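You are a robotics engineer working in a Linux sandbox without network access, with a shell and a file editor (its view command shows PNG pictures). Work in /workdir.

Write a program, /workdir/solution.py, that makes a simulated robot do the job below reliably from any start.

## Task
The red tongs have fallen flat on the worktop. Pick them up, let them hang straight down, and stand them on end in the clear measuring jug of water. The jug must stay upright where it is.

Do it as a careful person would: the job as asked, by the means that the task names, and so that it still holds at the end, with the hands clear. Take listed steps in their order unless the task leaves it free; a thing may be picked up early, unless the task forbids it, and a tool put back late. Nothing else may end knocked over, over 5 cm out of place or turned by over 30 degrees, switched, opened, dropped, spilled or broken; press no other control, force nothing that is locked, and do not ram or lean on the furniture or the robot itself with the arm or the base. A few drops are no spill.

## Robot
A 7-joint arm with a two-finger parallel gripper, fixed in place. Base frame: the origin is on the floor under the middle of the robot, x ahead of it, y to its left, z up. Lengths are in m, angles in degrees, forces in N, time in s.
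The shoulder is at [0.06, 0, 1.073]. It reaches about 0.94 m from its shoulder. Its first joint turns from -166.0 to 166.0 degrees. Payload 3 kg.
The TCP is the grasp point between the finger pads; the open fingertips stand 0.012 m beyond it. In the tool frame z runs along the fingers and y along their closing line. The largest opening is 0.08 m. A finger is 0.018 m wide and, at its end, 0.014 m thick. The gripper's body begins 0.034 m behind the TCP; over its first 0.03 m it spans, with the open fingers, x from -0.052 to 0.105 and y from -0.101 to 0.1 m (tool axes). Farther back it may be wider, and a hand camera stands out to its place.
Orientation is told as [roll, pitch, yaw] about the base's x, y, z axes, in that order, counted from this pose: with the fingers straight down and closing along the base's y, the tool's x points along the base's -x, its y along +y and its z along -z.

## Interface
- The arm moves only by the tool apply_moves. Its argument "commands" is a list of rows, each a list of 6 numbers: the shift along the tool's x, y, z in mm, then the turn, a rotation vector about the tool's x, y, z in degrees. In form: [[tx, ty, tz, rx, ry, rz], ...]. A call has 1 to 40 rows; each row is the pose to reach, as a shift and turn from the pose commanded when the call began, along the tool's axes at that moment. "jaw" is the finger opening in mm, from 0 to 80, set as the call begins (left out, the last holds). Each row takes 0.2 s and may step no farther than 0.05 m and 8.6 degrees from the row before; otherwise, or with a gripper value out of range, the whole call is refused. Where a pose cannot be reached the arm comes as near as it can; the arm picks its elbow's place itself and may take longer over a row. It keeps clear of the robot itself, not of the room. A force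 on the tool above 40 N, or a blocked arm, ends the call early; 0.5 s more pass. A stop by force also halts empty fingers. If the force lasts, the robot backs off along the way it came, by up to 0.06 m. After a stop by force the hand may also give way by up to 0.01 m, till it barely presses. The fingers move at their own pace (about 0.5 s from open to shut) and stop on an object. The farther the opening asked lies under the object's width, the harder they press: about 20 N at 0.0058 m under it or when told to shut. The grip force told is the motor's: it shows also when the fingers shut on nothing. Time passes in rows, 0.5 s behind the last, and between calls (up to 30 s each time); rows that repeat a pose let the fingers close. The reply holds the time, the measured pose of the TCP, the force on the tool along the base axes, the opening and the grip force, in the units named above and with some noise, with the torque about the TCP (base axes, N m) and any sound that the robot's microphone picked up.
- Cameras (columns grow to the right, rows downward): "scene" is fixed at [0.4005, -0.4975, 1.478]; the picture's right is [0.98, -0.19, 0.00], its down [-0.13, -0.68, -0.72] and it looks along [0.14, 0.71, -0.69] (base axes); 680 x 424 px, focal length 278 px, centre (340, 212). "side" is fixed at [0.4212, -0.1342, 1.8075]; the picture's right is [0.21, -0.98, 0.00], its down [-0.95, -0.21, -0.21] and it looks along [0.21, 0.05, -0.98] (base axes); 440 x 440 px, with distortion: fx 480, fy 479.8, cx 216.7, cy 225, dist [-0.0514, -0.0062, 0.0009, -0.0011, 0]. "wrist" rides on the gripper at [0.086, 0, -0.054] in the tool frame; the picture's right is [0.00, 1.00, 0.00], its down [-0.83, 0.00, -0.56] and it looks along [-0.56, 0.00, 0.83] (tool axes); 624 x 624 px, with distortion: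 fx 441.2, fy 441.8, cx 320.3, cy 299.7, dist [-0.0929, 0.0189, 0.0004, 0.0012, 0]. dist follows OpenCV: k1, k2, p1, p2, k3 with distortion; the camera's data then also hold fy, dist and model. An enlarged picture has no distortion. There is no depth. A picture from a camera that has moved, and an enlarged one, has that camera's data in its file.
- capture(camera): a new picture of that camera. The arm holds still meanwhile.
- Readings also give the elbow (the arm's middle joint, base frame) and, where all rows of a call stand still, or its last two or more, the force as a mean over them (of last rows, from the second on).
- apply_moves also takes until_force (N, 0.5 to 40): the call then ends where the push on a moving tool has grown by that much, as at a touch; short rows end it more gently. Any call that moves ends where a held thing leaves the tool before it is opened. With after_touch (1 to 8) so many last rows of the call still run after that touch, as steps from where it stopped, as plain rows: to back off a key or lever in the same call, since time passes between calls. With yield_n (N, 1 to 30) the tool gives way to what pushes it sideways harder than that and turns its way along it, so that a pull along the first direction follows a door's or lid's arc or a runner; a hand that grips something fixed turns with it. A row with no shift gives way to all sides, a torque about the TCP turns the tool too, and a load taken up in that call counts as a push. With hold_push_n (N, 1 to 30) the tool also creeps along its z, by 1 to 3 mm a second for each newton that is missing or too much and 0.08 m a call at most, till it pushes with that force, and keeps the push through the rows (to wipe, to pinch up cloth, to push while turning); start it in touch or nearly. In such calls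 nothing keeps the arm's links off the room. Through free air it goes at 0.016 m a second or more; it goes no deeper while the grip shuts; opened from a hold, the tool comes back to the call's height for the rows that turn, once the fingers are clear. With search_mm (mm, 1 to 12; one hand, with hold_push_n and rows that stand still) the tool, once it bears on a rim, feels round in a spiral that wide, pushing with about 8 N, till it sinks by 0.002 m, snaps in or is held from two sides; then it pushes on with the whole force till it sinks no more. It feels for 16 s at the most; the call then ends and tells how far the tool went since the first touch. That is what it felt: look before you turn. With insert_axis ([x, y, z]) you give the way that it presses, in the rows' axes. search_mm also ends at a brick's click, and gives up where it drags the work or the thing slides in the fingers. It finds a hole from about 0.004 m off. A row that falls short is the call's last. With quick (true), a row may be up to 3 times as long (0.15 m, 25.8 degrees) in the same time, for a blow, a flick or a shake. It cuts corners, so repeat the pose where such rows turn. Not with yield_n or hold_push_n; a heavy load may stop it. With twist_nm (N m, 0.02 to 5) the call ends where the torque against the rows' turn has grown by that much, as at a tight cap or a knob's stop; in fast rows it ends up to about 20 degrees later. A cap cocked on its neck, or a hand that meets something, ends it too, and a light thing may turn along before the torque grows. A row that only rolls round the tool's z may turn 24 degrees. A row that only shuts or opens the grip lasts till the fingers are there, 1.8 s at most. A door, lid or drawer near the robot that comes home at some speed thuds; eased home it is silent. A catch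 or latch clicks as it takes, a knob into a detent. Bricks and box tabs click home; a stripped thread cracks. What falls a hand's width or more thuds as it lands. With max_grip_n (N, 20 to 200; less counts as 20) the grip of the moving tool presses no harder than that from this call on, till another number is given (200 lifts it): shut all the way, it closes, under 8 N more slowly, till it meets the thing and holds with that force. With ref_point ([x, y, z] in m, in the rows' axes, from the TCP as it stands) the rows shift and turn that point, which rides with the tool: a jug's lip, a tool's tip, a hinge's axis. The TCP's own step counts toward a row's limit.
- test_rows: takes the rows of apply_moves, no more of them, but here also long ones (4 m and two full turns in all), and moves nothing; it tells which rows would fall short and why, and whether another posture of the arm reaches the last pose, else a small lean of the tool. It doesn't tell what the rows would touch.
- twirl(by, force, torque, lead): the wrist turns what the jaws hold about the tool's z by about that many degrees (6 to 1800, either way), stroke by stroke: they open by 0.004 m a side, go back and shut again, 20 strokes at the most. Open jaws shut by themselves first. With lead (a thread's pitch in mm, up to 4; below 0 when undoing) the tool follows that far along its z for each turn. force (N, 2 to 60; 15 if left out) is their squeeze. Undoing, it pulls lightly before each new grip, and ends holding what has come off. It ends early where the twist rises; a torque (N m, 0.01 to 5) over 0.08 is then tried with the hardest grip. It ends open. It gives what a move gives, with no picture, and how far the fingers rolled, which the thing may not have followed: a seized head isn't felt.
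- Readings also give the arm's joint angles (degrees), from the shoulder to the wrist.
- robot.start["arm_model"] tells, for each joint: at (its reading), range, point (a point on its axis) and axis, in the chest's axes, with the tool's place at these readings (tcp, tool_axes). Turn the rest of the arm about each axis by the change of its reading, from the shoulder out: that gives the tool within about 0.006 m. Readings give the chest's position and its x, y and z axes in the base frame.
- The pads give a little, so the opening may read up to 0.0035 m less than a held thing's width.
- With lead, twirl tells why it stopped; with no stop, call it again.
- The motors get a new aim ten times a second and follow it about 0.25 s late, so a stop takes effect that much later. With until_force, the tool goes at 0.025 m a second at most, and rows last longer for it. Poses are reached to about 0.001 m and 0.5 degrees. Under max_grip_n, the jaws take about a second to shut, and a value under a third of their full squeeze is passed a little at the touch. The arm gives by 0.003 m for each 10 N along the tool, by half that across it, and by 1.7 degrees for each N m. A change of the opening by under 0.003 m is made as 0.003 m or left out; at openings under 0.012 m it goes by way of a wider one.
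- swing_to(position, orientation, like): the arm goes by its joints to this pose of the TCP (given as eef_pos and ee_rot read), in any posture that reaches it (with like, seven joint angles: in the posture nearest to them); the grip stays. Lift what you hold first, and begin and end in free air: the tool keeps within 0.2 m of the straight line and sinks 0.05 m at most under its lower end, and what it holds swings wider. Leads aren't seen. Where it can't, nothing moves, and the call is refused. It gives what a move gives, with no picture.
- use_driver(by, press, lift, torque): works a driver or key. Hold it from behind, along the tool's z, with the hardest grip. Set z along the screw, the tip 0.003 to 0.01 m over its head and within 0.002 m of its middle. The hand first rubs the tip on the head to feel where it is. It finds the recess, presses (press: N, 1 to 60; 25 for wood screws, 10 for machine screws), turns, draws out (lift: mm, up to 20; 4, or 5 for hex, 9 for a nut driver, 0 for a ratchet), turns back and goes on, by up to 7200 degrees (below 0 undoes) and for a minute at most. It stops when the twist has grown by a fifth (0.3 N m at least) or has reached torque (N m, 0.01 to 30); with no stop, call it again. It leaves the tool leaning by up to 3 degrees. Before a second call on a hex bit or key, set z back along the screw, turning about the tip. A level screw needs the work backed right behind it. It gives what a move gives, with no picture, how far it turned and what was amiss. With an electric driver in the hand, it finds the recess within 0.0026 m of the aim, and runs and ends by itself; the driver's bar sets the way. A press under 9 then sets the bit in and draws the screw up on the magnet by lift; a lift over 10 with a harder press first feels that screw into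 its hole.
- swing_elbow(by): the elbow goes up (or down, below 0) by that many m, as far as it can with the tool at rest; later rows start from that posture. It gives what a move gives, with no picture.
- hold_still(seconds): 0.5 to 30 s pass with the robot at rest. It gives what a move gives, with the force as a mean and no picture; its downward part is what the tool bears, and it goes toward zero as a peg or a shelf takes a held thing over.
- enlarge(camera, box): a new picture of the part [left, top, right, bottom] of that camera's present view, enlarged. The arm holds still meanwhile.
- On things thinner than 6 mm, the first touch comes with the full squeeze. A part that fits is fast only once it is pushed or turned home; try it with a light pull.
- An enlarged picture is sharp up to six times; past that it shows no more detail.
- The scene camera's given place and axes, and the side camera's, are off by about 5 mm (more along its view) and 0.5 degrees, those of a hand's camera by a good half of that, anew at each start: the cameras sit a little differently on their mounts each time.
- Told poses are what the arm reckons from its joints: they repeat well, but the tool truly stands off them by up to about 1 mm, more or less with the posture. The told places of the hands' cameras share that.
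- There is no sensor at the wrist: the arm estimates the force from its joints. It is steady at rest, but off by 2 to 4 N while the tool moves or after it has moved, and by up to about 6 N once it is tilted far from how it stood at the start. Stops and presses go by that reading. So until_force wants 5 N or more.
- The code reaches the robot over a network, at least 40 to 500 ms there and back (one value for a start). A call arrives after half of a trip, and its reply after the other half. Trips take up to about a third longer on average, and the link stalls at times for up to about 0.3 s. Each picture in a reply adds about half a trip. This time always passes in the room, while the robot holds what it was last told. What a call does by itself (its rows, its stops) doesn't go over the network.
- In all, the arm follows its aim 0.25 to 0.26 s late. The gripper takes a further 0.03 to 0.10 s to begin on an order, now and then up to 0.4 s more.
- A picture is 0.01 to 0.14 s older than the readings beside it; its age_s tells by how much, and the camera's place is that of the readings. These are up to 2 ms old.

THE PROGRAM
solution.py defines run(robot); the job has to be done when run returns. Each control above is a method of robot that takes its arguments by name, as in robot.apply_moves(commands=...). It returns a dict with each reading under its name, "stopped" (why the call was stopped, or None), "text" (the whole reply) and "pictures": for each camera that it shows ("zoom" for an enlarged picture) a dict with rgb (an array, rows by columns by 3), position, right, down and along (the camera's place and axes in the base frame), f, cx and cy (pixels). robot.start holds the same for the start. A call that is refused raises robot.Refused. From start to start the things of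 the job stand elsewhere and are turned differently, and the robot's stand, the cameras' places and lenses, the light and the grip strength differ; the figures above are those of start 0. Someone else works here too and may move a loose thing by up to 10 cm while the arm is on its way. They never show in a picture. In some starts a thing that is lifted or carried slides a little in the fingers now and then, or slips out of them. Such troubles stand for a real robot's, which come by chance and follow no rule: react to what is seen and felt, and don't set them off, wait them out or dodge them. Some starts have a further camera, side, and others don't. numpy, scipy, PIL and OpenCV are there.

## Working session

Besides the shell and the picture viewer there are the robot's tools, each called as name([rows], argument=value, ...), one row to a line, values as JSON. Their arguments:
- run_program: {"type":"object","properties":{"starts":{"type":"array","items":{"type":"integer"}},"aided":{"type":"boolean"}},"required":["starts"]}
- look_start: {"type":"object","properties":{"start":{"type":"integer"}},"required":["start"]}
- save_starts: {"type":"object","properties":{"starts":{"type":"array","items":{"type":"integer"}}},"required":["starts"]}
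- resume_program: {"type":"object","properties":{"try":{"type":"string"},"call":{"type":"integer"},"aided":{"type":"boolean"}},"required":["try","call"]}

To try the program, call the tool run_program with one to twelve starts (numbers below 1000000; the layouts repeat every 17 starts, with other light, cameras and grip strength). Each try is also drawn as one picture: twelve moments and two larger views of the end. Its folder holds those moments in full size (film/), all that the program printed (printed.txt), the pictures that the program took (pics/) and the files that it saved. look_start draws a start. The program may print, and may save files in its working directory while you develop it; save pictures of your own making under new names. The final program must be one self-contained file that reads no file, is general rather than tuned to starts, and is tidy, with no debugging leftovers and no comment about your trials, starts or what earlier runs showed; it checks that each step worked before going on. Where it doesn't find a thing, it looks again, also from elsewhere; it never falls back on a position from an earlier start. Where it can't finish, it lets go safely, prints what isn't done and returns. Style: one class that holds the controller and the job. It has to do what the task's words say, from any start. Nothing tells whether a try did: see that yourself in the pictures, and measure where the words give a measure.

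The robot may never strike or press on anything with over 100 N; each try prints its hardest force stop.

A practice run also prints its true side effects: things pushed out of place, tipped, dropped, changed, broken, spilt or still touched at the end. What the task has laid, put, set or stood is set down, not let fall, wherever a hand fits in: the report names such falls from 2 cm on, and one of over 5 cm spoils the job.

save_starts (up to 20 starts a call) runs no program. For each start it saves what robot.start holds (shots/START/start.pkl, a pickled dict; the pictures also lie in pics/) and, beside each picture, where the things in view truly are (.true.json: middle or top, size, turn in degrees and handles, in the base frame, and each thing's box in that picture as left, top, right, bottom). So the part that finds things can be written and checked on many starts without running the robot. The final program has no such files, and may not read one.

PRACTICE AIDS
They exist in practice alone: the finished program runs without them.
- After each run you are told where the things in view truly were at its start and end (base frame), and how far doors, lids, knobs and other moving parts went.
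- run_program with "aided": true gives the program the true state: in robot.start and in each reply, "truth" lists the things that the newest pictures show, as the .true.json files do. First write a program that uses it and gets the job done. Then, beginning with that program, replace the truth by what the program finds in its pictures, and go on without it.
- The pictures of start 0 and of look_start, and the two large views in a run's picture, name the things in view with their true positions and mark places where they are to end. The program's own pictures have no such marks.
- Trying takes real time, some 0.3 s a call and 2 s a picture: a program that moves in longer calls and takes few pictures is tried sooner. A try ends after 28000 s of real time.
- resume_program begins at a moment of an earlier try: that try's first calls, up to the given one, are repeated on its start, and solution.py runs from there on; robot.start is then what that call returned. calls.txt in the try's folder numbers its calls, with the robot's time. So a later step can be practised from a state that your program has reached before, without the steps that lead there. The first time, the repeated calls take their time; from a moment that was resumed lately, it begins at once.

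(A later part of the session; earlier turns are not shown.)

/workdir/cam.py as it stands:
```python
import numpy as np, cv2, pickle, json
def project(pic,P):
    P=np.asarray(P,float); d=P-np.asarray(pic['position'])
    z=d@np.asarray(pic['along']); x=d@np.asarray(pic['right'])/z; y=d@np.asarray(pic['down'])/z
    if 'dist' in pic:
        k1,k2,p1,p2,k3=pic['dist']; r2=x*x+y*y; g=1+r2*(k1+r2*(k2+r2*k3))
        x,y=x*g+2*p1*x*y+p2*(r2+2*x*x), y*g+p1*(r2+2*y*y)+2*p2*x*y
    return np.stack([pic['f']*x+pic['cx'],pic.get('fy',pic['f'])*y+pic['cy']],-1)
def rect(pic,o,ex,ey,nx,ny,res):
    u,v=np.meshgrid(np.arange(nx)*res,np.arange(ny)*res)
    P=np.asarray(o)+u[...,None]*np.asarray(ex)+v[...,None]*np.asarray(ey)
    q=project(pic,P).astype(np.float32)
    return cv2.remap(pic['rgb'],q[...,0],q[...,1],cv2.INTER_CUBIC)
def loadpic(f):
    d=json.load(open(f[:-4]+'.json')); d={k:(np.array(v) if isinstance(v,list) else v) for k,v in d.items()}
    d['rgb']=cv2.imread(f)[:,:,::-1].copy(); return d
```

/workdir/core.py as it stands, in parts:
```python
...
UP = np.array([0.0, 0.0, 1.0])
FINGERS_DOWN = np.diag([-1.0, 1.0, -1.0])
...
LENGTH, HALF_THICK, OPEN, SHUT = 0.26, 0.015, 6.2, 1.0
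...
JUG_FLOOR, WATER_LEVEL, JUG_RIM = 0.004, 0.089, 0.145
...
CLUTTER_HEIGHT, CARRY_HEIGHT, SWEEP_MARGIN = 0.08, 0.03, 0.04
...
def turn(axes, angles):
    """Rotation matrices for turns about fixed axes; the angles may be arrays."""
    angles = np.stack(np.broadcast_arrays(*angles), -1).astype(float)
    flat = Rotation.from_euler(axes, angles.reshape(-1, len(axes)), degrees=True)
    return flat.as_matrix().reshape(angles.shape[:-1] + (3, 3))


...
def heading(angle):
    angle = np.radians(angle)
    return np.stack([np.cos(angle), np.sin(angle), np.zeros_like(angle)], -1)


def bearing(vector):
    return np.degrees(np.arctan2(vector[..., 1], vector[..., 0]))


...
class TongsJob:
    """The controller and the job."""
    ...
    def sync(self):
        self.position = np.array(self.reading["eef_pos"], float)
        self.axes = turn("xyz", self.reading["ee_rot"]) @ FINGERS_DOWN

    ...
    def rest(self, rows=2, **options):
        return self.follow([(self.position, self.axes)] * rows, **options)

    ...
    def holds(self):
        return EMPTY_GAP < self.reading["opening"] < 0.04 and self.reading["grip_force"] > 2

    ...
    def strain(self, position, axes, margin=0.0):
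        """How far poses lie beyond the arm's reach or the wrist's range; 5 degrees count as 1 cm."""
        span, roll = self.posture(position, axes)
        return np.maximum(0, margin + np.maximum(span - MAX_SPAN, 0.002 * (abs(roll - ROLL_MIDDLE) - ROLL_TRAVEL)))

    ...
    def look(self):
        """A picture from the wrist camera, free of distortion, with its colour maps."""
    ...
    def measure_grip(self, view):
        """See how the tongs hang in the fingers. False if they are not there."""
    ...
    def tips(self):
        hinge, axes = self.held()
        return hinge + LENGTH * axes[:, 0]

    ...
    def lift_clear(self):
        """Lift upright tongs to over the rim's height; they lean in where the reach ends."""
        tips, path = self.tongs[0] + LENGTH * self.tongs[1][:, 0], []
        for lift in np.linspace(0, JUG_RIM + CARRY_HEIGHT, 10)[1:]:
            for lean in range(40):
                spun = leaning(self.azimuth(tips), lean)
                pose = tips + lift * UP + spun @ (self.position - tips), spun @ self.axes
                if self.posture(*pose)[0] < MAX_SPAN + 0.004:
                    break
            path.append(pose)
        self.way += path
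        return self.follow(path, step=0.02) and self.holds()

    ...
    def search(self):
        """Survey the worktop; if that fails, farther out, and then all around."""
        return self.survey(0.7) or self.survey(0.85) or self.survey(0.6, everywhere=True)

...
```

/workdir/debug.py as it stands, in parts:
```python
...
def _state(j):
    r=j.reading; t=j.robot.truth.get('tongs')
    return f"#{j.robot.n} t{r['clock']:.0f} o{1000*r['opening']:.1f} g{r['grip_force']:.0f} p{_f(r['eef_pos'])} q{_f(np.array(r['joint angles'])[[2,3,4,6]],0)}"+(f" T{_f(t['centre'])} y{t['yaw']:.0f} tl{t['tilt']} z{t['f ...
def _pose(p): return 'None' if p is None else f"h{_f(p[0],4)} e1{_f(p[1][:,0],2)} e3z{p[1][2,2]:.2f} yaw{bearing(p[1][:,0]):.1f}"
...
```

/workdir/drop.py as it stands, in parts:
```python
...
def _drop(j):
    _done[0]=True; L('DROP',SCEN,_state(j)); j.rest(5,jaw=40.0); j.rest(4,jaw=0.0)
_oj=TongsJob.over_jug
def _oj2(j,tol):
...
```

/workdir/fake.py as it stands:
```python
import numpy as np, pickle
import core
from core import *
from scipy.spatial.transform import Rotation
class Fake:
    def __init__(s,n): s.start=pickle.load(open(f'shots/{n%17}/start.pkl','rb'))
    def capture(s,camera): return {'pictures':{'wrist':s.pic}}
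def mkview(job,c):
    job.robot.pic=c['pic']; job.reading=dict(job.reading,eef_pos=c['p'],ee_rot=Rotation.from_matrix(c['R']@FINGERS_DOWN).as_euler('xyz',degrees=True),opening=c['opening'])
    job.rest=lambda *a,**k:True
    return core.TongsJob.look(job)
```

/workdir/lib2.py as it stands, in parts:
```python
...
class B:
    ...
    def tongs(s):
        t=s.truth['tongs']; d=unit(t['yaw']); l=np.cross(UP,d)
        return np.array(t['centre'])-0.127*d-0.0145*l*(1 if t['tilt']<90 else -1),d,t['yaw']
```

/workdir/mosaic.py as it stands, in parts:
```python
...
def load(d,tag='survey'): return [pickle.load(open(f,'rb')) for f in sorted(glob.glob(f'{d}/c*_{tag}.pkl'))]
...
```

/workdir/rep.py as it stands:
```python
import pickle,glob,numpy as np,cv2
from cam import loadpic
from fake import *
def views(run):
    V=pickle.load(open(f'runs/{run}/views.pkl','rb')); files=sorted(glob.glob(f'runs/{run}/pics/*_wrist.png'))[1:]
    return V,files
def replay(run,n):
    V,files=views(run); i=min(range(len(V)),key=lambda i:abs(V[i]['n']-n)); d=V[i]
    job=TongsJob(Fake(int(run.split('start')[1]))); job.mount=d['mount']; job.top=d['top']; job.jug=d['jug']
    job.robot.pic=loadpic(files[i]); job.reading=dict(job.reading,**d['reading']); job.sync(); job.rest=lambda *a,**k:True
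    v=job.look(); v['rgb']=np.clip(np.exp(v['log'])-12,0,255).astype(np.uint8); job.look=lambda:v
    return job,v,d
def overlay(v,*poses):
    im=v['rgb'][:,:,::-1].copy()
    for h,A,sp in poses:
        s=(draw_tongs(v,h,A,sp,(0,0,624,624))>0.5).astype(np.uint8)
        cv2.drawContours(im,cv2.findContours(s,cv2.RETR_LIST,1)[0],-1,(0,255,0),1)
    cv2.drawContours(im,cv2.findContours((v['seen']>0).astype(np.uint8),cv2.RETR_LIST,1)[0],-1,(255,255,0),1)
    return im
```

```bash
cd /workdir; cat > t21.py <<'E'
import sys,glob
from rep import *
import core_v4
res=[]
for d in sorted(glob.glob('runs/04[0278]_start*')+glob.glob('runs/039_start*'))[int(sys.argv[1])::2]:
    run=d[5:]
    if not glob.glob(d+'/views.pkl'): continue
    V,files=views(run)
    if len(V)!=len(files): continue
    H=[v for v in V if 0.002<v['reading']['opening']<0.04 and v['reading']['grip_force']>2 and v['top'] is not None]
    for v in H[::3][:5]:
        j,w,_=replay(run,v['n']); o=core_v4.TongsJob(Fake(0)); o.reading=j.reading; o.sync()
        a,b=j.measure_grip(w),o.measure_grip(w)
        if a!=b: print(run,v['n'],'new',a,'old',b)
        elif a:
            e=np.linalg.norm(j.tips()-o.tips()); res.append(e)
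            if e>0.004: print(run,v['n'],f'{e:.3f}',np.round(j.tips(),3),np.round(o.tips(),3),v['truth']['tongs']['foot_top_z'])
print(len(res),np.mean(res),np.max(res))
E
(OMP_NUM_THREADS=1 python t21.py 0 > /tmp/a.txt 2>&1 & OMP_NUM_THREADS=1 python t21.py 1 > /tmp/b.txt 2>&1; wait); head -20 /tmp/a.txt; head -20 /tmp/b.txt; cat core.py debug.py > solution.py
```

```text
048_start132 109 0.025 [ 0.667 -0.192  1.042] [ 0.652 -0.212  1.039] [1.042, 1.314]
048_start132 118 0.024 [ 0.639 -0.223  1.081] [ 0.623 -0.241  1.082] [1.079, 1.352]
62 0.0008229891812209884 0.024713092741109718
60 4.72749924755703e-06 0.00021178302014999666
```

resume_program(try="048_start134", call=113, aided=true)

```text
start 134: the program ran to its end; ended at 326 s after 84 calls; force stops 0; side effects: none; picture: runs/049_start134/film.png
truly, at the start (base frame, m): tongs middle [0.704, 0.28, 0.915], turned -86.0 degrees
truly, at the end (base frame, m): tongs middle [0.635, -0.258, 1.039], turned 77.0 degrees; measuring jug middle [0.651, -0.274, 0.972], turned -16.0 degrees
truly, parts that move: kitchen scale tare button slides from 0 (shut) to 2 (open) mm: -0 at the start, -0 to -0 on the way, -0 at the end
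Done: the tongs stand in the jug.
```

```bash
cd /workdir; python sm.py 049; awk 'length>120' core.py; python -m pyflakes core.py 2>&1 | head; (cat core.py debug.py; echo "SCENS=['out','out','rim','near']"; cat drop.py) > solution.py
```

```text
134 surveyT take_T#53 standT#71 | hang ['1.3'] tl 0 seen 0
python3.13: No module named pyflakes
```

run_program(starts=[143,144,145,146,147,148,149,150,151,152,153,154], aided=true)

```text
start 143: the program ran to its end; ended at 233 s after 138 calls; force stops 0; side effects: none; picture: runs/050_start143/film.png
truly, at the start (base frame, m): tongs middle [0.725, 0.27, 0.915], turned -89.0 degrees; measuring jug middle [0.747, -0.288, 0.972], turned -124.0 degrees
truly, at the end (base frame, m): tongs middle [0.742, -0.285, 1.039], turned -97.0 degrees; measuring jug middle [0.747, -0.288, 0.972], turned -124.0 degrees
truly, parts that move: kitchen scale tare button slides from 0 (shut) to 2 (open) mm: -0 at the start, -0 to -0 on the way, -0 at the end
Done: the tongs stand in the jug.

start 144: the program ran to its end; ended at 322 s after 162 calls; force stops 0; side effects: none; picture: runs/050_start144/film.png
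truly, at the start (base frame, m): tongs middle [0.717, 0.23, 0.915], turned -177.0 degrees; measuring jug top [0.889, -0.268, 0.904], turned 83.0 degrees
truly, at the end (base frame, m): tongs middle [0.885, -0.282, 1.039], turned -110.0 degrees; measuring jug middle [0.89, -0.254, 0.972], turned 84.0 degrees; kitchen scale middle [0.84, -0.52, 0.909], turned -86.0 degrees; lid middle [1.14, -0.46, 1.167], turned -70.0 degrees; kitchen scale tare button middle [0.758, -0.581, 0.919], slid to -0.0 (shut 0.0, open 0.002)
truly, parts that move: right middle cupboard door turns from 0 (shut) to 108 (open) degrees: 0 at the start, 0 to 0 on the way, 0 at the end; top pan unit pan drawer slides from 0 (shut) to 475 (open) mm: 0 at the start, 0 to 0 on the way, 0 at the end; kitchen scale tare button slides from 0 (shut) to 2 (open) mm: -0 at the start, -0 to -0 on the way, -0 at the end
Done: the tongs stand in the jug.

start 145: the program ran to its end; ended at 216 s after 141 calls; force stops 0; side effects: none; picture: runs/050_start145/film.png
truly, at the start (base frame, m): tongs middle [0.796, 0.29, 0.915], turned -75.0 degrees; measuring jug middle [0.776, -0.133, 0.972], turned -80.0 degrees
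truly, at the end (base frame, m): tongs middle [0.771, -0.135, 1.039], turned -114.0 degrees; measuring jug middle [0.776, -0.131, 0.972], turned -79.0 degrees
truly, parts that move: kitchen scale tare button slides from 0 (shut) to 2 (open) mm: -0 at the start, -0 to -0 on the way, -0 at the end; right middle cupboard door turns from 0 (shut) to 108 (open) degrees: 0 at the start, 0 to 0 on the way, 0 at the end
Done: the tongs stand in the jug.

start 146: the program ran to its end; ended at 255 s after 161 calls; force stops 0; side effects: none; picture: runs/050_start146/film.png
truly, at the start (base frame, m): tongs middle [0.269, 0.476, 0.915], turned -80.0 degrees; kitchen scale middle [0.679, 0.156, 0.909], turned -41.0 degrees; kitchen scale tare button middle [0.664, 0.055, 0.919], slid to -0.0 (shut 0.0, open 0.002); measuring jug middle [0.593, 0.45, 0.972], turned -127.0 degrees; lid middle [0.849, 0.41, 1.167], turned -25.0 degrees; sunflower oil bottle middle [0.849, 0.41, 1.036], turned -25.0 degrees
truly, at the end (base frame, m): tongs middle [0.602, 0.447, 1.039], turned -31.0 degrees; lid middle [0.849, 0.41, 1.167], turned -25.0 degrees; measuring jug middle [0.593, 0.45, 0.972], turned -126.0 degrees; sunflower oil bottle middle [0.849, 0.41, 1.036], turned -25.0 degrees; kitchen scale middle [0.679, 0.156, 0.909], turned -41.0 degrees; air fryer temperature dial middle [0.985, 0.243, 1.13], turned to 0.0 degrees (shut 0.0, open 270.0)
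truly, parts that move: kitchen scale tare button slides from 0 (shut) to 2 (open) mm: -0 at the start, -0 to -0 on the way, -0 at the end; air fryer temperature dial turns from 0 (shut) to 270 (open) degrees: 0 at the start, 0 to 0 on the way, 0 at the end; air fryer timer dial turns from 0 (shut) to 270 (open) degrees: 0 at the start, 0 to 0 on the way, 0 at the end; dial turns from 0 (shut) to 355 (open) degrees: 0 at the start, 0 to 0 on the way, 0 at the end
Done: the tongs stand in the jug.

start 147: the program ran to its end; ended at 311 s after 224 calls; force stops 0; side effects: tongs on the floor; picture: runs/050_start147/film.png
truly, at the start (base frame, m): tongs middle [0.665, 0.122, 0.915], turned 135.0 degrees; measuring jug middle [0.62, -0.183, 0.972], turned 42.0 degrees; kitchen scale tare button middle [0.658, -0.481, 0.919], slid to -0.0 (shut 0.0, open 0.002); kitchen scale middle [0.74, -0.42, 0.909], turned -86.0 degrees
truly, at the end (base frame, m): tongs middle [0.127, -0.323, 0.008], turned -152.0 degrees
truly, parts that move: kitchen scale tare button slides from 0 (shut) to 2 (open) mm: -0 at the start, -0 to -0 on the way, -0 at the end; top pan unit pan drawer slides from 0 (shut) to 475 (open) mm: 0 at the start, 0 to 0 on the way, 0 at the end; air fryer temperature dial turns from 0 (shut) to 270 (open) degrees: 0 at the start, 0 to 0 on the way, 0 at the end; dial turns from 0 (shut) to 355 (open) degrees: 0 at the start, 0 to 0 on the way, 0 at the end
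Not done: I can't see the tongs or the jug.

start 148: the program ran to its end; ended at 221 s after 146 calls; force stops 0; side effects: none; picture: runs/050_start148/film.png
truly, at the start (base frame, m): tongs middle [0.663, 0.109, 0.915], turned 117.0 degrees
truly, at the end (base frame, m): tongs middle [0.808, -0.181, 1.039], turned 61.0 degrees; measuring jug middle [0.8, -0.21, 0.972], turned -143.0 degrees; kitchen scale tare button middle [0.758, -0.481, 0.919], slid to -0.0 (shut 0.0, open 0.002); kitchen scale middle [0.84, -0.42, 0.909], turned -86.0 degrees
truly, parts that move: kitchen scale tare button slides from 0 (shut) to 2 (open) mm: -0 at the start, -0 to -0 on the way, -0 at the end; right middle cupboard door turns from 0 (shut) to 108 (open) degrees: 0 at the start, 0 to 0 on the way, 0 at the end; top pan unit pan drawer slides from 0 (shut) to 475 (open) mm: 0 at the start, 0 to 0 on the way, 0 at the end
Done: the tongs stand in the jug.

start 149: the program ran to its end; ended at 232 s after 141 calls; force stops 0; side effects: none; picture: runs/050_start149/film.png
truly, at the start (base frame, m): tongs middle [0.635, 0.29, 0.913], turned -46.0 degrees
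truly, at the end (base frame, m): tongs middle [0.66, -0.244, 1.039], turned -105.0 degrees; measuring jug middle [0.652, -0.216, 0.972], turned 104.0 degrees
truly, parts that move: kitchen scale tare button slides from 0 (shut) to 2 (open) mm: -0 at the start, -0 to -0 on the way, -0 at the end; right middle cupboard door turns from 0 (shut) to 108 (open) degrees: 0 at the start, 0 to 0 on the way, 0 at the end; top pan unit pan drawer slides from 0 (shut) to 475 (open) mm: 0 at the start, 0 to 0 on the way, 0 at the end
Done: the tongs stand in the jug.

start 150: the program ran to its end; ended at 266 s after 165 calls; force stops 0; side effects: none; picture: runs/050_start150/film.png
truly, at the start (base frame, m): tongs middle [0.789, 0.249, 0.915], turned -62.0 degrees; measuring jug top [0.9, -0.147, 0.904], turned 15.0 degrees
truly, at the end (base frame, m): tongs middle [0.902, -0.16, 1.039], turned -114.0 degrees; measuring jug middle [0.914, -0.143, 0.972], turned 16.0 degrees; lid middle [1.14, -0.41, 1.167], turned -70.0 degrees; kitchen scale middle [0.84, -0.47, 0.909], turned -86.0 degrees
Done: the tongs stand in the jug.

start 151: the program ran to its end; ended at 248 s after 167 calls; force stops 0; side effects: none; picture: runs/050_start151/film.png
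truly, at the start (base frame, m): tongs middle [0.704, 0.28, 0.915], turned -86.0 degrees; measuring jug middle [0.653, -0.275, 0.972], turned -15.0 degrees
truly, at the end (base frame, m): tongs middle [0.64, -0.281, 1.039], turned -129.0 degrees; measuring jug middle [0.654, -0.274, 0.972], turned -14.0 degrees
truly, parts that move: kitchen scale tare button slides from 0 (shut) to 2 (open) mm: -0 at the start, -0 to -0 on the way, -0 at the end
Done: the tongs stand in the jug.

start 152: the program ran to its end; ended at 364 s after 187 calls; force stops 0; side effects: none; picture: runs/050_start152/film.png
truly, at the start (base frame, m): tongs middle [0.621, 0.422, 0.915], turned -87.0 degrees; measuring jug middle [0.686, 0.149, 0.972], turned 75.0 degrees
truly, at the end (base frame, m): tongs middle [0.679, 0.122, 1.039], turned -75.0 degrees; measuring jug middle [0.686, 0.149, 0.972], turned 75.0 degrees
truly, parts that move: kitchen scale tare button slides from 0 (shut) to 2 (open) mm: -0 at the start, -0 to -0 on the way, -0 at the end; top pan unit pan drawer slides from 0 (shut) to 475 (open) mm: 0 at the start, 0 to 0 on the way, 0 at the end; middle pan unit pan drawer slides from 0 (shut) to 475 (open) mm: 0 at the start, 0 to 0 on the way, 0 at the end
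Done: the tongs stand in the jug.

start 153: the program ran to its end; ended at 286 s after 149 calls; force stops 0; side effects: none; picture: runs/050_start153/film.png
truly, at the start (base frame, m): tongs middle [0.751, 0.059, 0.915], turned 71.0 degrees; measuring jug middle [0.632, -0.286, 0.972], turned 5.0 degrees
truly, at the end (base frame, m): tongs middle [0.618, -0.3, 1.039], turned -133.0 degrees; measuring jug middle [0.631, -0.286, 0.972], turned 5.0 degrees
truly, parts that move: kitchen scale tare button slides from 0 (shut) to 2 (open) mm: -0 at the start, -0 to -0 on the way, -0 at the end
Done: the tongs stand in the jug.

start 154: the program ran to its end; ended at 236 s after 142 calls; force stops 0; side effects: none; picture: runs/050_start154/film.png
truly, at the start (base frame, m): tongs middle [0.158, 0.72, 0.915], turned -45.0 degrees; measuring jug top [0.611, 0.477, 0.904], turned 26.0 degrees
truly, at the end (base frame, m): tongs middle [0.62, 0.457, 1.039], turned -59.0 degrees; lid middle [0.849, 0.481, 1.167], turned -25.0 degrees; measuring jug middle [0.624, 0.482, 0.972], turned 25.0 degrees; sunflower oil bottle middle [0.849, 0.481, 1.036], turned -25.0 degrees; kitchen scale middle [0.679, 0.226, 0.909], turned -41.0 degrees; kitchen scale tare button middle [0.664, 0.125, 0.919], slid to -0.0 (shut 0.0, open 0.002)
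truly, parts that move: kitchen scale tare button slides from 0 (shut) to 2 (open) mm: -0 at the start, -0 to -0 on the way, -0 at the end; dial turns from 0 (shut) to 355 (open) degrees: 0 at the start, 0 to 0 on the way, 0 at the end; top pan unit pan drawer slides from 0 (shut) to 475 (open) mm: 0 at the start, 0 to 0 on the way, 0 at the end
Done: the tongs stand in the jug.
```

```bash
cd /workdir; cp core_v4.py solution.py; grep -H SCEN runs/050*/log.txt | sed 's/runs.050_start//; s/.log.txt:SCEN//' | tr '\n' ' '; echo; python sm.py 050; grep -v "^ *fit\|jug?" runs/050_start147/log.txt | grep -B12 -A3 -m1 "find_tongs False" | cut -c1-230
```

```text
143 near 144 near 145 out 146 out 147 out 148 rim 149 out 150 out 151 rim 152 near 153 out 154 rim 
143 surveyT shift#50 shift#79 raiseT#108 standT#125 | hang ['0.2'] tl 0 seen 0
144 surveyT !!STOP44(left) shift#44 shift#74 shift#103 raiseT#132 standT#149 | hang ['0.2'] tl 0 seen 0
145 surveyT shift#48 raiseT#77 standF#87 take_T#111 standT#128 | hang ['0.1', '0.2'] tl 0 seen 0
146 surveyT shift#48 raiseT#77 standF#87 !!STOP107(left) take_F#107 take_T#131 standT#148 | hang ['0.5', '0.4'] tl 0 seen 0
147 surveyT reach_dF#42 raiseF#42 raiseT#71 !!STOP73(left) bring_nF#73 standF#73 raiseT#103 !!STOP114(left) carry_tF#114 standF#114 !!JUG find_toF#122 find_toF#154 surveyF surveyF !!SHORT222 surveyF | hang ['0.2'] tl 0 seen None
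148 surveyT shift#51 raiseT#80 standF#90 take_T#115 standT#133 | hang ['0.3', '0.1'] tl 0 seen 0
149 surveyT shift#48 raiseT#77 standF#87 take_T#111 standT#128 | hang ['0.2', '0.1'] tl 0 seen 0
150 surveyT reach_dF#43 shift#43 shift#71 raiseT#100 standF#110 take_T#135 standT#152 | hang ['0.2', '0.4'] tl 0 seen 0
151 surveyT reach_dF#46 shift#46 shift#74 raiseT#103 standF#113 take_T#137 standT#154 | hang ['0.2', '0.2'] tl 0 seen 0
152 surveyT reach_dF#44 shift#44 shift#73 shift#101 !!STOP126(left) raiseF#126 raiseT#156 standT#173 | hang ['0.1'] tl 0 seen 0
153 surveyT shift#51 raiseT#81 !!STOP92(left) carry_tF#92 standF#92 take_T#117 standT#136 | hang ['0.3', '0.3'] tl 0 seen 0
154 surveyT shift#49 raiseT#78 standF#88 take_T#112 standT#129 | hang ['0.3', '0.7'] tl 0 seen 0
raise_tongs True  #103 t156 o16.2 g27 p[0.713 0.023 1.123] q[4 88 -1 -140] T[0.663 0.059 1.024] y131 tl59 z0.9
    measure_grip True a60.0 s11.9 off-1.8 y1.7 side-0.7 tips[0.628 0.057 0.930] tilt30.0 #107 t162 o16.1 g27 p[0.751 0.031 1.144] q[7 72 -3 -165] T[0.691 0.041 1.045] y157 tl60 z0.92
  bring_near True  #107 t162 o16.1 g27 p[0.751 0.031 1.144] q[7 72 -3 -165] T[0.691 0.041 1.045] y157 tl60 z0.92
    measure_grip True a60.0 s11.8 off-2.2 y1.1 side-0.5 tips[0.751 0.031 0.930] tilt0.2 #110 t165 o16.1 g27 p[0.753 0.034 1.178] q[8 103 -7 -172] T[0.749 0.030 1.062] y98 tl89 z0.926
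  hang_straight True  #110 t165 o16.1 g27 p[0.753 0.034 1.178] q[8 103 -7 -172] T[0.749 0.030 1.062] y98 tl89 z0.926
  carry_to True  #111 t169 o16.1 g27 p[0.657 -0.122 1.323] q[1 100 -3 -175] T[0.653 -0.124 1.207] y81 tl89 z1.071
  DROP out #111 t169 o16.1 g27 p[0.657 -0.122 1.323] q[1 100 -3 -175] T[0.653 -0.124 1.207] y81 tl89 z1.071
    !!STOP 114 apply_moves stopped in row 4: the held thing left the tool; the commanded pose is now the measured one [0.628 -0.168 1.329] F [-0.9 -0.3 2.2] o 0.0 None
  carry_to False  #114 t175 o0.0 g21 p[0.628 -0.168 1.329] q[-2 103 -4 -175] T[0.566 -0.124 1.132] y-17 tl126 z1.014
stand_in_jug False  #114 t175 o0.0 g21 p[0.628 -0.168 1.329] q[-2 103 -4 -175] T[0.566 -0.124 1.132] y-17 tl126 z1.014
  !!JUG moved [0.62, -0.183, 0.972] [0.612, -0.182, 0.972] 0
back_off None  #115 t176 o0.0 g21 p[0.596 -0.155 1.389] q[-2 97 -4 -175] T[-0.074 -0.455 0.112] y35 tl98 z0.065
find_tongs False None #122 t182 o56.4 g0 p[0.521 -0.220 1.288] q[-7 126 -5 -176] T[0.127 -0.323 0.008] y-152 tl90 z-0.028
  find_tongs False None #154 t225 o80.0 g0 p[0.795 0.194 1.288] q[13 72 -6 -177] T[0.127 -0.323 0.008] y-152 tl90 z-0.028
survey False top0.8994759407397885 jug[ 0.59929324 -0.19044497  0.89947594] #154 t225 o80.0 g0 p[0.795 0.194 1.288] q[13 72 -6 -177] T[0.127 -0.323 0.008] y-152 tl90 z-0.028
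survey False top0.8995741023621835 jugNone #190 t272 o80.0 g0 p[0.797 0.183 1.288] q[12 73 -6 -177] T[0.127 -0.323 0.008] y-152 tl90 z-0.028
```

```bash
cd /workdir; python - <<'E'
import glob,re
from collections import Counter
C=Counter(); ev=[]
for f in sorted(glob.glob('runs/0[2-5]*_start*/log.txt')):
    prev=None; forced=False; last=''
    for l in open(f):
        w=l.split()
        if not w: continue
        if w[0]=='DROP': forced=True
        if w[0] in('back_off','stand_in_jug'): prev=None; forced=False
        if w[0] in('carry_to','bring_near','hang_straight','raise_tongs','take_upright','over_jug'): last=w[0]
        if w[0]=='measure_grip' and not forced:
            m=re.search(r' s(-?[\d.]+) off',l); o=re.search(r' o([\d.]+) g',l)
            if w[1]=='True' and m:
                s=float(m.group(1))
                if prev is not None:
                    C[last]+=1
                    if abs(s-prev)>3: ev.append((f[5:-8],last,round(s-prev,1),s,o.group(1)))
                prev=s
            elif prev is not None and o and float(o.group(1))>2: ev.append((f[5:-8],last,'lost',prev,o.group(1))); prev=None
print(C); print(len(ev))
for e in ev: print(*e)
E
```

```text
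Counter({'over_jug': 313, 'bring_near': 215, 'raise_tongs': 186, 'carry_to': 161, 'take_upright': 30})
16
020_start129 carry_to -5.1 8.3 16.8
021_start140 bring_near -3.9 9.5 16.9
021_start140 over_jug -5.1 1.6 17.5
032_start159 take_upright lost 13.6 11.7
034_start183 carry_to -6.7 5.2 17.0
035_start200 carry_to -5.4 3.5 18.0
037_start233 carry_to -10.7 0.3 17.6
039_start108 over_jug -4.3 8.6 16.8
039_start121 raise_tongs -4.2 8.8 16.8
046_start17000 carry_to -6.7 6.5 16.8
047_start121 bring_near -4.0 6.8 16.6
047_start121 take_upright 14.4 29.3 15.6
047_start130 bring_near lost 13.5 14.6
047_start130 carry_to -6.6 4.6 17.3
048_start140 take_upright -11.0 -4.7 17.3
048_start140 over_jug -5.1 -9.5 16.1
```

```bash
cd /workdir; python - <<'E'
s=open('core.py').read()
old='''        """Lift upright tongs to over the rim's height; they lean in where the reach ends."""
        tips, path = self.tongs[0] + LENGTH * self.tongs[1][:, 0], []
        for lift in np.linspace(0, JUG_RIM + CARRY_HEIGHT, 10)[1:]:
'''
new='''        """Lift upright tongs until they can hang clear of the rim; they lean in where the reach ends."""
        hinge, axes = self.tongs
        tips, path = hinge + LENGTH * axes[:, 0], []
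        for lift in np.linspace(0, self.top + JUG_RIM + CARRY_HEIGHT + LENGTH - hinge[2], 10)[1:]:
'''
assert old in s
open('core.py','w').write(s.replace(old,new))
d=open('drop.py').read()
d=d.replace("j.rest(4,jaw=0.0)\n","j.rest(4,jaw=0.0); j.measure_grip(j.look())\n",1)
open('drop.py','w').write(d)
E
(cat core.py debug.py; echo "SCENS=['out','rim','rim']"; cat drop.py) > solution.py
```

```text
(no output)
```

run_program(starts=[155,156,157,158,159,160,161,162,163,164,165,166], aided=true)

```text
start 155: the program ran to its end; ended at 227 s after 130 calls; force stops 0; side effects: none; picture: runs/051_start155/film.png
truly, at the start (base frame, m): tongs middle [0.642, 0.253, 0.915], turned -45.0 degrees; measuring jug middle [0.685, -0.151, 0.972], turned 154.0 degrees
truly, at the end (base frame, m): tongs middle [0.686, -0.171, 1.039], turned -83.0 degrees; measuring jug middle [0.685, -0.151, 0.972], turned 154.0 degrees
truly, parts that move: kitchen scale tare button slides from 0 (shut) to 2 (open) mm: -0 at the start, -0 to -0 on the way, -0 at the end
Done: the tongs stand in the jug.

start 156: the program ran to its end; ended at 211 s after 142 calls; force stops 0; side effects: none; picture: runs/051_start156/film.png
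truly, at the start (base frame, m): tongs middle [0.757, 0.138, 0.915], turned 91.0 degrees; measuring jug top [0.706, -0.14, 0.904], turned -125.0 degrees
truly, at the end (base frame, m): tongs middle [0.708, -0.155, 1.039], turned -101.0 degrees; measuring jug middle [0.697, -0.152, 0.972], turned -125.0 degrees
truly, parts that move: kitchen scale tare button slides from 0 (shut) to 2 (open) mm: -0 at the start, -0 to -0 on the way, -0 at the end
Done: the tongs stand in the jug.

start 157: the program ran to its end; ended at 284 s after 147 calls; force stops 0; side effects: none; picture: runs/051_start157/film.png
truly, at the start (base frame, m): tongs middle [0.686, 0.157, 0.915], turned -146.0 degrees; measuring jug middle [0.765, -0.18, 0.972], turned -112.0 degrees
truly, at the end (base frame, m): tongs middle [0.772, -0.152, 1.039], turned 76.0 degrees; measuring jug middle [0.765, -0.179, 0.972], turned -113.0 degrees; pepper bowl middle [0.937, 0.092, 0.937], turned -90.0 degrees
truly, parts that move: kitchen scale tare button slides from 0 (shut) to 2 (open) mm: -0 at the start, -0 to -0 on the way, -0 at the end
Done: the tongs stand in the jug.

start 158: the program ran to its end; ended at 221 s after 131 calls; force stops 0; side effects: none; picture: runs/051_start158/film.png
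truly, at the start (base frame, m): tongs middle [0.023, 0.67, 0.915], turned -33.0 degrees
truly, at the end (base frame, m): tongs middle [0.511, 0.529, 1.039], turned -23.0 degrees; measuring jug middle [0.493, 0.547, 0.972], turned 175.0 degrees; pepper bowl middle [0.315, 0.798, 0.937], turned -45.0 degrees
truly, parts that move: kitchen scale tare button slides from 0 (shut) to 2 (open) mm: -0 at the start, -0 to -0 on the way, -0 at the end; dial turns from 0 (shut) to 355 (open) degrees: 0 at the start, 0 to 0 on the way, 0 at the end
Done: the tongs stand in the jug.

start 159: the program ran to its end; ended at 404 s after 272 calls; force stops 0; side effects: none; picture: runs/051_start159/film.png
truly, at the start (base frame, m): tongs middle [0.726, 0.074, 0.915], turned -156.0 degrees; measuring jug middle [0.731, -0.24, 0.972], turned -162.0 degrees
truly, at the end (base frame, m): tongs middle [0.735, -0.249, 1.039], turned -99.0 degrees; measuring jug middle [0.732, -0.239, 0.972], turned -161.0 degrees
truly, parts that move: kitchen scale tare button slides from 0 (shut) to 2 (open) mm: -0 at the start, -0 to -0 on the way, -0 at the end
Done: the tongs stand in the jug.

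start 160: the program ran to its end; ended at 315 s after 186 calls; force stops 0; side effects: none; picture: runs/051_start160/film.png
truly, at the start (base frame, m): tongs middle [0.725, 0.27, 0.915], turned -89.0 degrees; measuring jug top [0.755, -0.276, 0.904], turned -124.0 degrees; measuring jug middle [0.747, -0.288, 0.972], turned -124.0 degrees
truly, at the end (base frame, m): tongs middle [0.769, -0.261, 1.039], turned 76.0 degrees; measuring jug middle [0.749, -0.285, 0.972], turned -122.0 degrees
truly, parts that move: kitchen scale tare button slides from 0 (shut) to 2 (open) mm: -0 at the start, -0 to -0 on the way, -0 at the end
Done: the tongs stand in the jug.

start 161: the program ran to its end; ended at 488 s after 281 calls; force stops 0; side effects: none; picture: runs/051_start161/film.png
truly, at the start (base frame, m): tongs middle [0.717, 0.23, 0.915], turned -177.0 degrees
truly, at the end (base frame, m): tongs middle [0.897, -0.255, 1.039], turned 87.0 degrees; measuring jug middle [0.891, -0.253, 0.972], turned 83.0 degrees; pepper bowl middle [0.987, 0.042, 0.937], turned -90.0 degrees
truly, parts that move: top pan unit pan drawer slides from 0 (shut) to 475 (open) mm: 0 at the start, 0 to 0 on the way, 0 at the end; kitchen scale tare button slides from 0 (shut) to 2 (open) mm: -0 at the start, -0 to -0 on the way, -0 at the end
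Done: the tongs stand in the jug.

start 162: the program ran to its end; ended at 212 s after 143 calls; force stops 0; side effects: none; picture: runs/051_start162/film.png
truly, at the start (base frame, m): tongs middle [0.796, 0.29, 0.915], turned -75.0 degrees; measuring jug middle [0.776, -0.133, 0.972], turned -80.0 degrees
truly, at the end (base frame, m): tongs middle [0.774, -0.131, 1.039], turned -111.0 degrees; measuring jug middle [0.776, -0.132, 0.972], turned -79.0 degrees
truly, parts that move: kitchen scale tare button slides from 0 (shut) to 2 (open) mm: -0 at the start, -0 to -0 on the way, -0 at the end
Done: the tongs stand in the jug.

start 163: the program ran to its end; ended at 210 s after 146 calls; force stops 0; side effects: none; picture: runs/051_start163/film.png
truly, at the start (base frame, m): tongs middle [0.269, 0.476, 0.915], turned -80.0 degrees; measuring jug middle [0.593, 0.45, 0.972], turned -127.0 degrees; kitchen scale middle [0.679, 0.156, 0.909], turned -41.0 degrees; kitchen scale tare button middle [0.664, 0.055, 0.919], slid to -0.0 (shut 0.0, open 0.002)
truly, at the end (base frame, m): tongs middle [0.605, 0.452, 1.039], turned -35.0 degrees; lid middle [0.848, 0.41, 1.167], turned -25.0 degrees; measuring jug middle [0.59, 0.45, 0.972], turned -129.0 degrees; sunflower oil bottle middle [0.848, 0.41, 1.036], turned -25.0 degrees; kitchen scale middle [0.679, 0.156, 0.909], turned -41.0 degrees; air fryer temperature dial middle [0.985, 0.243, 1.13], turned to 0.0 degrees (shut 0.0, open 270.0)
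truly, parts that move: kitchen scale tare button slides from 0 (shut) to 2 (open) mm: -0 at the start, -0 to -0 on the way, -0 at the end; air fryer temperature dial turns from 0 (shut) to 270 (open) degrees: 0 at the start, 0 to 0 on the way, 0 at the end; dial turns from 0 (shut) to 355 (open) degrees: 0 at the start, 0 to 0 on the way, 0 at the end; top pan unit pan drawer slides from 0 (shut) to 475 (open) mm: 0 at the start, 0 to 0 on the way, 0 at the end
Done: the tongs stand in the jug.

start 164: the program ran to its end; ended at 355 s after 216 calls; force stops 0; side effects: none; picture: runs/051_start164/film.png
truly, at the start (base frame, m): tongs middle [0.665, 0.122, 0.915], turned 135.0 degrees; measuring jug middle [0.62, -0.183, 0.972], turned 42.0 degrees
truly, at the end (base frame, m): tongs middle [0.602, -0.174, 1.039], turned 60.0 degrees; measuring jug middle [0.62, -0.183, 0.972], turned 42.0 degrees
truly, parts that move: kitchen scale tare button slides from 0 (shut) to 2 (open) mm: -0 at the start, -0 to -0 on the way, -0 at the end
Done: the tongs stand in the jug.

start 165: the program ran to its end; ended at 436 s after 276 calls; force stops 0; side effects: none; picture: runs/051_start165/film.png
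truly, at the start (base frame, m): tongs middle [0.663, 0.109, 0.915], turned 117.0 degrees; measuring jug top [0.813, -0.202, 0.904], turned -141.0 degrees; measuring jug middle [0.802, -0.211, 0.972], turned -141.0 degrees
truly, at the end (base frame, m): tongs middle [0.83, -0.152, 1.038], turned -136.0 degrees; measuring jug middle [0.802, -0.211, 0.972], turned -141.0 degrees; kitchen scale middle [0.84, -0.42, 0.909], turned -86.0 degrees; kitchen scale tare button middle [0.758, -0.481, 0.919], slid to -0.0 (shut 0.0, open 0.002)
truly, parts that move: kitchen scale tare button slides from 0 (shut) to 2 (open) mm: -0 at the start, -0 to -0 on the way, -0 at the end; right middle cupboard door turns from 0 (shut) to 108 (open) degrees: 0 at the start, 0 to 0 on the way, 0 at the end
Not done: the tongs don't stand in the jug.

start 166: the program ran to its end; ended at 220 s after 142 calls; force stops 0; side effects: none; picture: runs/051_start166/film.png
truly, at the start (base frame, m): tongs middle [0.635, 0.29, 0.913], turned -46.0 degrees; measuring jug middle [0.652, -0.216, 0.972], turned 103.0 degrees
truly, at the end (base frame, m): tongs middle [0.649, -0.24, 1.039], turned -101.0 degrees; measuring jug middle [0.652, -0.216, 0.972], turned 104.0 degrees
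truly, parts that move: kitchen scale tare button slides from 0 (shut) to 2 (open) mm: -0 at the start, -0 to -0 on the way, -0 at the end; right middle cupboard door turns from 0 (shut) to 108 (open) degrees: 0 at the start, 0 to 0 on the way, 0 at the end
Done: the tongs stand in the jug.
```

```bash
cd /workdir; cp core_v4.py solution.py; python sm.py 051 | cut -c1-330; grep -v "^ *fit\|jug?" runs/051_start165/log.txt | grep -A22 "DROP" | cut -c1-330
```

```text
155 surveyT reach_dF#37 shift#37 shift#65 raiseT#94 standT#116 | hang ['0.2'] tl 0 seen 0
156 surveyT shift#47 raiseT#76 measureF#88 standF#88 take_T#112 standT#129 | hang ['0.0', '0.3'] tl 0 seen 0
157 surveyT shift#48 raiseT#77 measureF#89 standF#89 take_T#114 standT#132 | hang ['0.2', '0.1'] tl 0 seen 0
158 surveyT reach_dF#39 shift#39 shift#67 raiseT#96 standT#118 | hang ['1.7'] tl 0 seen 0
159 surveyT shift#47 reach_dF#65 raiseF#65 shift#92 !!STOP117(left) raiseF#117 raiseT#147 !!STOP149(left) bring_nF#149 standF#149 shift#177 raiseT#206 measureF#218 standF#218 !!JUG !!JUG take_T#242 standT#259 | hang ['0.1', '0.3'] tl 0 seen 0
160 surveyT reach_dF#38 shift#38 shift#66 raiseT#95 measureF#107 standF#107 !!STOP128(left) take_F#128 !!JUG take_T#155 standT#173 | hang ['0.1', '0.1'] tl 0 seen 0
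161 surveyT shift#51 !!STOP76(left) raiseF#76 raiseT#106 !!STOP108(left) bring_nF#108 standF#108 shift#137 raiseT#166 measureF#178 standF#178 toppl#194 shift#222 raiseT#251 standT#268 | hang ['0.2', '0.2'] tl 0 seen 0
162 surveyT shift#48 raiseT#77 measureF#89 standF#89 take_T#113 standT#130 | hang ['0.1', '0.8'] tl 0 seen 0
163 surveyT shift#48 raiseT#77 measureF#89 standF#89 !!JUG take_T#114 standT#131 | hang ['0.4', '0.5'] tl 0 seen 0
164 surveyT !!STOP51(left) raiseF#51 reach_dF#70 raiseF#70 raiseT#99 !!STOP107(left) carry_tF#107 standF#107 toppl#123 shift#151 raiseT#180 standT#202 | hang ['0.3', '0.3'] tl 0 seen 0
165 surveyT reach_dF#38 shift#38 shift#65 raiseT#94 !!STOP96(left) bring_nF#96 standF#96 shift#124 raiseT#153 measureF#165 standF#165 !!SHORT176 take_F#176 !!SHORT187 take_F#187 !!SHORT198 take_F#198 !!SHORT208 take_F#208 !!SHORT218 take_F#218 !!SHORT228 take_F#228 !!SHORT239 take_F#239 !!SHORT249 take_F#249 !!SHORT259 take_F#25
166 surveyT shift#47 raiseT#76 measureF#88 standF#88 take_T#112 standT#129 | hang ['0.2', '0.3'] tl 0 seen 0
  DROP rim #161 t267 o15.7 g34 p[0.805 -0.149 1.320] q[6 54 -6 -175] T[0.803 -0.149 1.208] y70 tl91 z1.072
  measure_grip False a62.2 s16.0 off-2.5 y1.2 side-0.4 tips[0.806 -0.151 1.075] tilt1.0 #165 t271 o0.0 g26 p[0.805 -0.149 1.319] q[6 54 -6 -175] T[0.830 -0.152 1.038] y-136 tl67 z0.91
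stand_in_jug False  #165 t271 o0.0 g26 p[0.805 -0.149 1.319] q[6 54 -6 -175] T[0.830 -0.152 1.038] y-136 tl67 z0.91
back_off None  #166 t273 o0.0 g27 p[0.764 -0.139 1.380] q[6 52 -5 -175] T[0.830 -0.152 1.038] y-136 tl67 z0.91
find_tongs True h[0.8754 -0.0922 1.1412] e1[-0.37 -0.36 -0.85] e3z0.39 yaw-135.6 #173 t280 o56.0 g0 p[0.697 -0.237 1.288] q[1 95 -0 -180] T[0.830 -0.152 1.038] y-136 tl67 z0.91
  !!SHORT [0.856 -0.065 1.221] #176 t288 o56.0 g0 p[0.803 -0.053 1.244] q[6 29 -24 -190] T[0.830 -0.152 1.038] y-136 tl67 z0.91 [-0.5, 45.1, 6.3, 28.7, -24.5, 98.3, -189.9] ['out of reach, approached as far as the arm can: row 2 (row 2: the arm is stretched; short by 0.029 m and 0.0 degrees)']
take_upright False  #176 t288 o56.0 g0 p[0.803 -0.053 1.244] q[6 29 -24 -190] T[0.830 -0.152 1.038] y-136 tl67 z0.91
back_off None  #177 t289 o56.0 g0 p[0.741 -0.028 1.309] q[15 50 -27 -185] T[0.830 -0.152 1.038] y-136 tl67 z0.91
find_tongs True h[0.8752 -0.0921 1.1414] e1[-0.38 -0.37 -0.85] e3z0.39 yaw-135.7 #184 t295 o56.0 g0 p[0.725 -0.228 1.288] q[8 89 -2 -179] T[0.830 -0.152 1.038] y-136 tl67 z0.91
  !!SHORT [0.856 -0.065 1.221] #187 t303 o56.0 g0 p[0.801 -0.051 1.244] q[6 27 -24 -190] T[0.830 -0.152 1.038] y-136 tl67 z0.91 [0.1, 46.1, 5.7, 26.8, -24.4, 99.6, -189.8] ['out of reach, approached as far as the arm can: row 2 (row 2: the arm is stretched; short by 0.031 m and 0.0 degrees)']
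take_upright False  #187 t303 o56.0 g0 p[0.801 -0.051 1.244] q[6 27 -24 -190] T[0.830 -0.152 1.038] y-136 tl67 z0.91
back_off None  #188 t304 o56.0 g0 p[0.736 -0.027 1.310] q[16 52 -28 -184] T[0.830 -0.152 1.038] y-136 tl67 z0.91
find_tongs True h[0.8751 -0.0922 1.1407] e1[-0.38 -0.37 -0.85] e3z0.39 yaw-135.7 #195 t313 o56.0 g0 p[0.724 -0.229 1.288] q[3 90 -0 -180] T[0.830 -0.152 1.038] y-136 tl67 z0.91
  !!SHORT [0.856 -0.065 1.220] #198 t320 o56.0 g0 p[0.801 -0.052 1.244] q[6 22 -25 -191] T[0.830 -0.152 1.038] y-136 tl67 z0.91 [0.1, 48.5, 6.2, 22.5, -24.9, 101.2, -190.8] ['out of reach, approached as far as the arm can: row 2 (row 2: the arm is stretched; short by 0.03 m and 0.0 degrees)']
take_upright False  #198 t320 o56.0 g0 p[0.801 -0.052 1.244] q[6 22 -25 -191] T[0.830 -0.152 1.038] y-136 tl67 z0.91
back_off None  #199 t322 o56.0 g0 p[0.741 -0.027 1.309] q[8 50 -24 -186] T[0.830 -0.152 1.038] y-136 tl67 z0.91
find_tongs True h[0.8751 -0.0923 1.1411] e1[-0.38 -0.37 -0.85] e3z0.39 yaw-135.8 #205 t329 o56.0 g0 p[0.724 -0.229 1.289] q[1 90 -0 -180] T[0.830 -0.152 1.038] y-136 tl67 z0.91
  !!SHORT [0.856 -0.065 1.221] #208 t337 o56.0 g0 p[0.802 -0.053 1.245] q[3 30 -22 -190] T[0.830 -0.152 1.038] y-136 tl67 z0.91 [0.6, 44.4, 3.1, 29.8, -22.3, 97.9, -190.2] ['out of reach, approached as far as the arm can: row 2 (row 2: the arm is stretched; short by 0.03 m and 0.0 degrees)']
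take_upright False  #208 t337 o56.0 g0 p[0.802 -0.053 1.245] q[3 30 -22 -190] T[0.830 -0.152 1.038] y-136 tl67 z0.91
back_off None  #209 t339 o56.0 g0 p[0.737 -0.027 1.310] q[5 52 -22 -187] T[0.830 -0.152 1.038] y-136 tl67 z0.91
find_tongs True h[0.8753 -0.0920 1.1408] e1[-0.38 -0.37 -0.85] e3z0.39 yaw-135.8 #215 t344 o56.0 g0 p[0.723 -0.229 1.288] q[-2 90 0 -180] T[0.830 -0.152 1.038] y-136 tl67 z0.91
  !!SHORT [0.856 -0.064 1.220] #218 t352 o56.0 g0 p[0.803 -0.053 1.244] q[1 27 -21 -191] T[0.830 -0.152 1.038] y-136 tl67 z0.91 [1.4, 46.1, 0.8, 27.1, -20.6, 98.6, -190.6] ['out of reach, approached as far as the arm can: row 2 (row 2: the arm is stretched; short by 0.029 m and 0.0 degrees)']
take_upright False  #218 t352 o56.0 g0 p[0.803 -0.053 1.244] q[1 27 -21 -191] T[0.830 -0.152 1.038] y-136 tl67 z0.91
```

```bash
cd /workdir; cat > t22.py <<'E'
from fake import *
rng=np.random.default_rng(0)
def best(job,h,A,swings,back):
    p=h+0.016*A[:,0]
    T=[A*f@turn('y',(-s,))@FINGERS_DOWN for s in swings for f in((1,1,1),(1,-1,-1))]
    t=min(T,key=lambda t:job.strain(p-0.05*t[:,2],t,0.005))
    return float(job.strain(p-back*t[:,2],t))
R={}
for n,top,room,edge,gap,jug,h,yaw,jy in pickle.load(open('maps.pkl','rb')):
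    job=TongsJob(Fake(n))
    for k in range(200):
        az=rng.uniform(0,360); lean=rng.uniform(15,31); A=turn('xyz',(rng.uniform(0,180),90-lean,az+180))
        tips=jug+JUG_FLOOR*UP+(0.057-0.14*np.tan(np.radians(lean)))*heading(az); hh=tips-LENGTH*A[:,0]
        for name,sw,back in(('old',(60,75,90),0.1),('drawn',(60,75,90),0.045),('drawn+45',(60,75,90,45),0.045),('drawn+30',(60,75,90,45,30),0.045),('+30 at grasp',(60,75,90,45,30),0.0)):
            R.setdefault(name,[]).append(best(job,hh,A,sw,back))
for k,v in R.items(): print(k,np.mean(np.array(v)>0.025).round(3),np.mean(np.array(v)>0.012).round(3))
job=TongsJob(Fake(165)); e1=np.array([-.37,-.36,-.85]); e1/=np.linalg.norm(e1)
for r in np.arange(0,360,1.):
    A=turn('xyz',(r,np.degrees(np.arcsin(-e1[2])),bearing(e1)))
    if abs(A[2,2]-0.39)<0.004: print(r,[round(best(job,np.array([.8754,-.0922,1.1412]),A,sw,b),3) for sw,b in(((60,75,90),.1),((60,75,90),.045),((60,75,90,45,30),.1),((60,75,90,45,30),.045))])
E
python t22.py
```

```text
old 0.346 0.409
drawn 0.29 0.337
drawn+45 0.214 0.261
drawn+30 0.166 0.211
+30 at grasp 0.158 0.203
41.0 [0.055, 0.041, 0.0, 0.0]
319.0 [0.174, 0.142, 0.115, 0.092]
```

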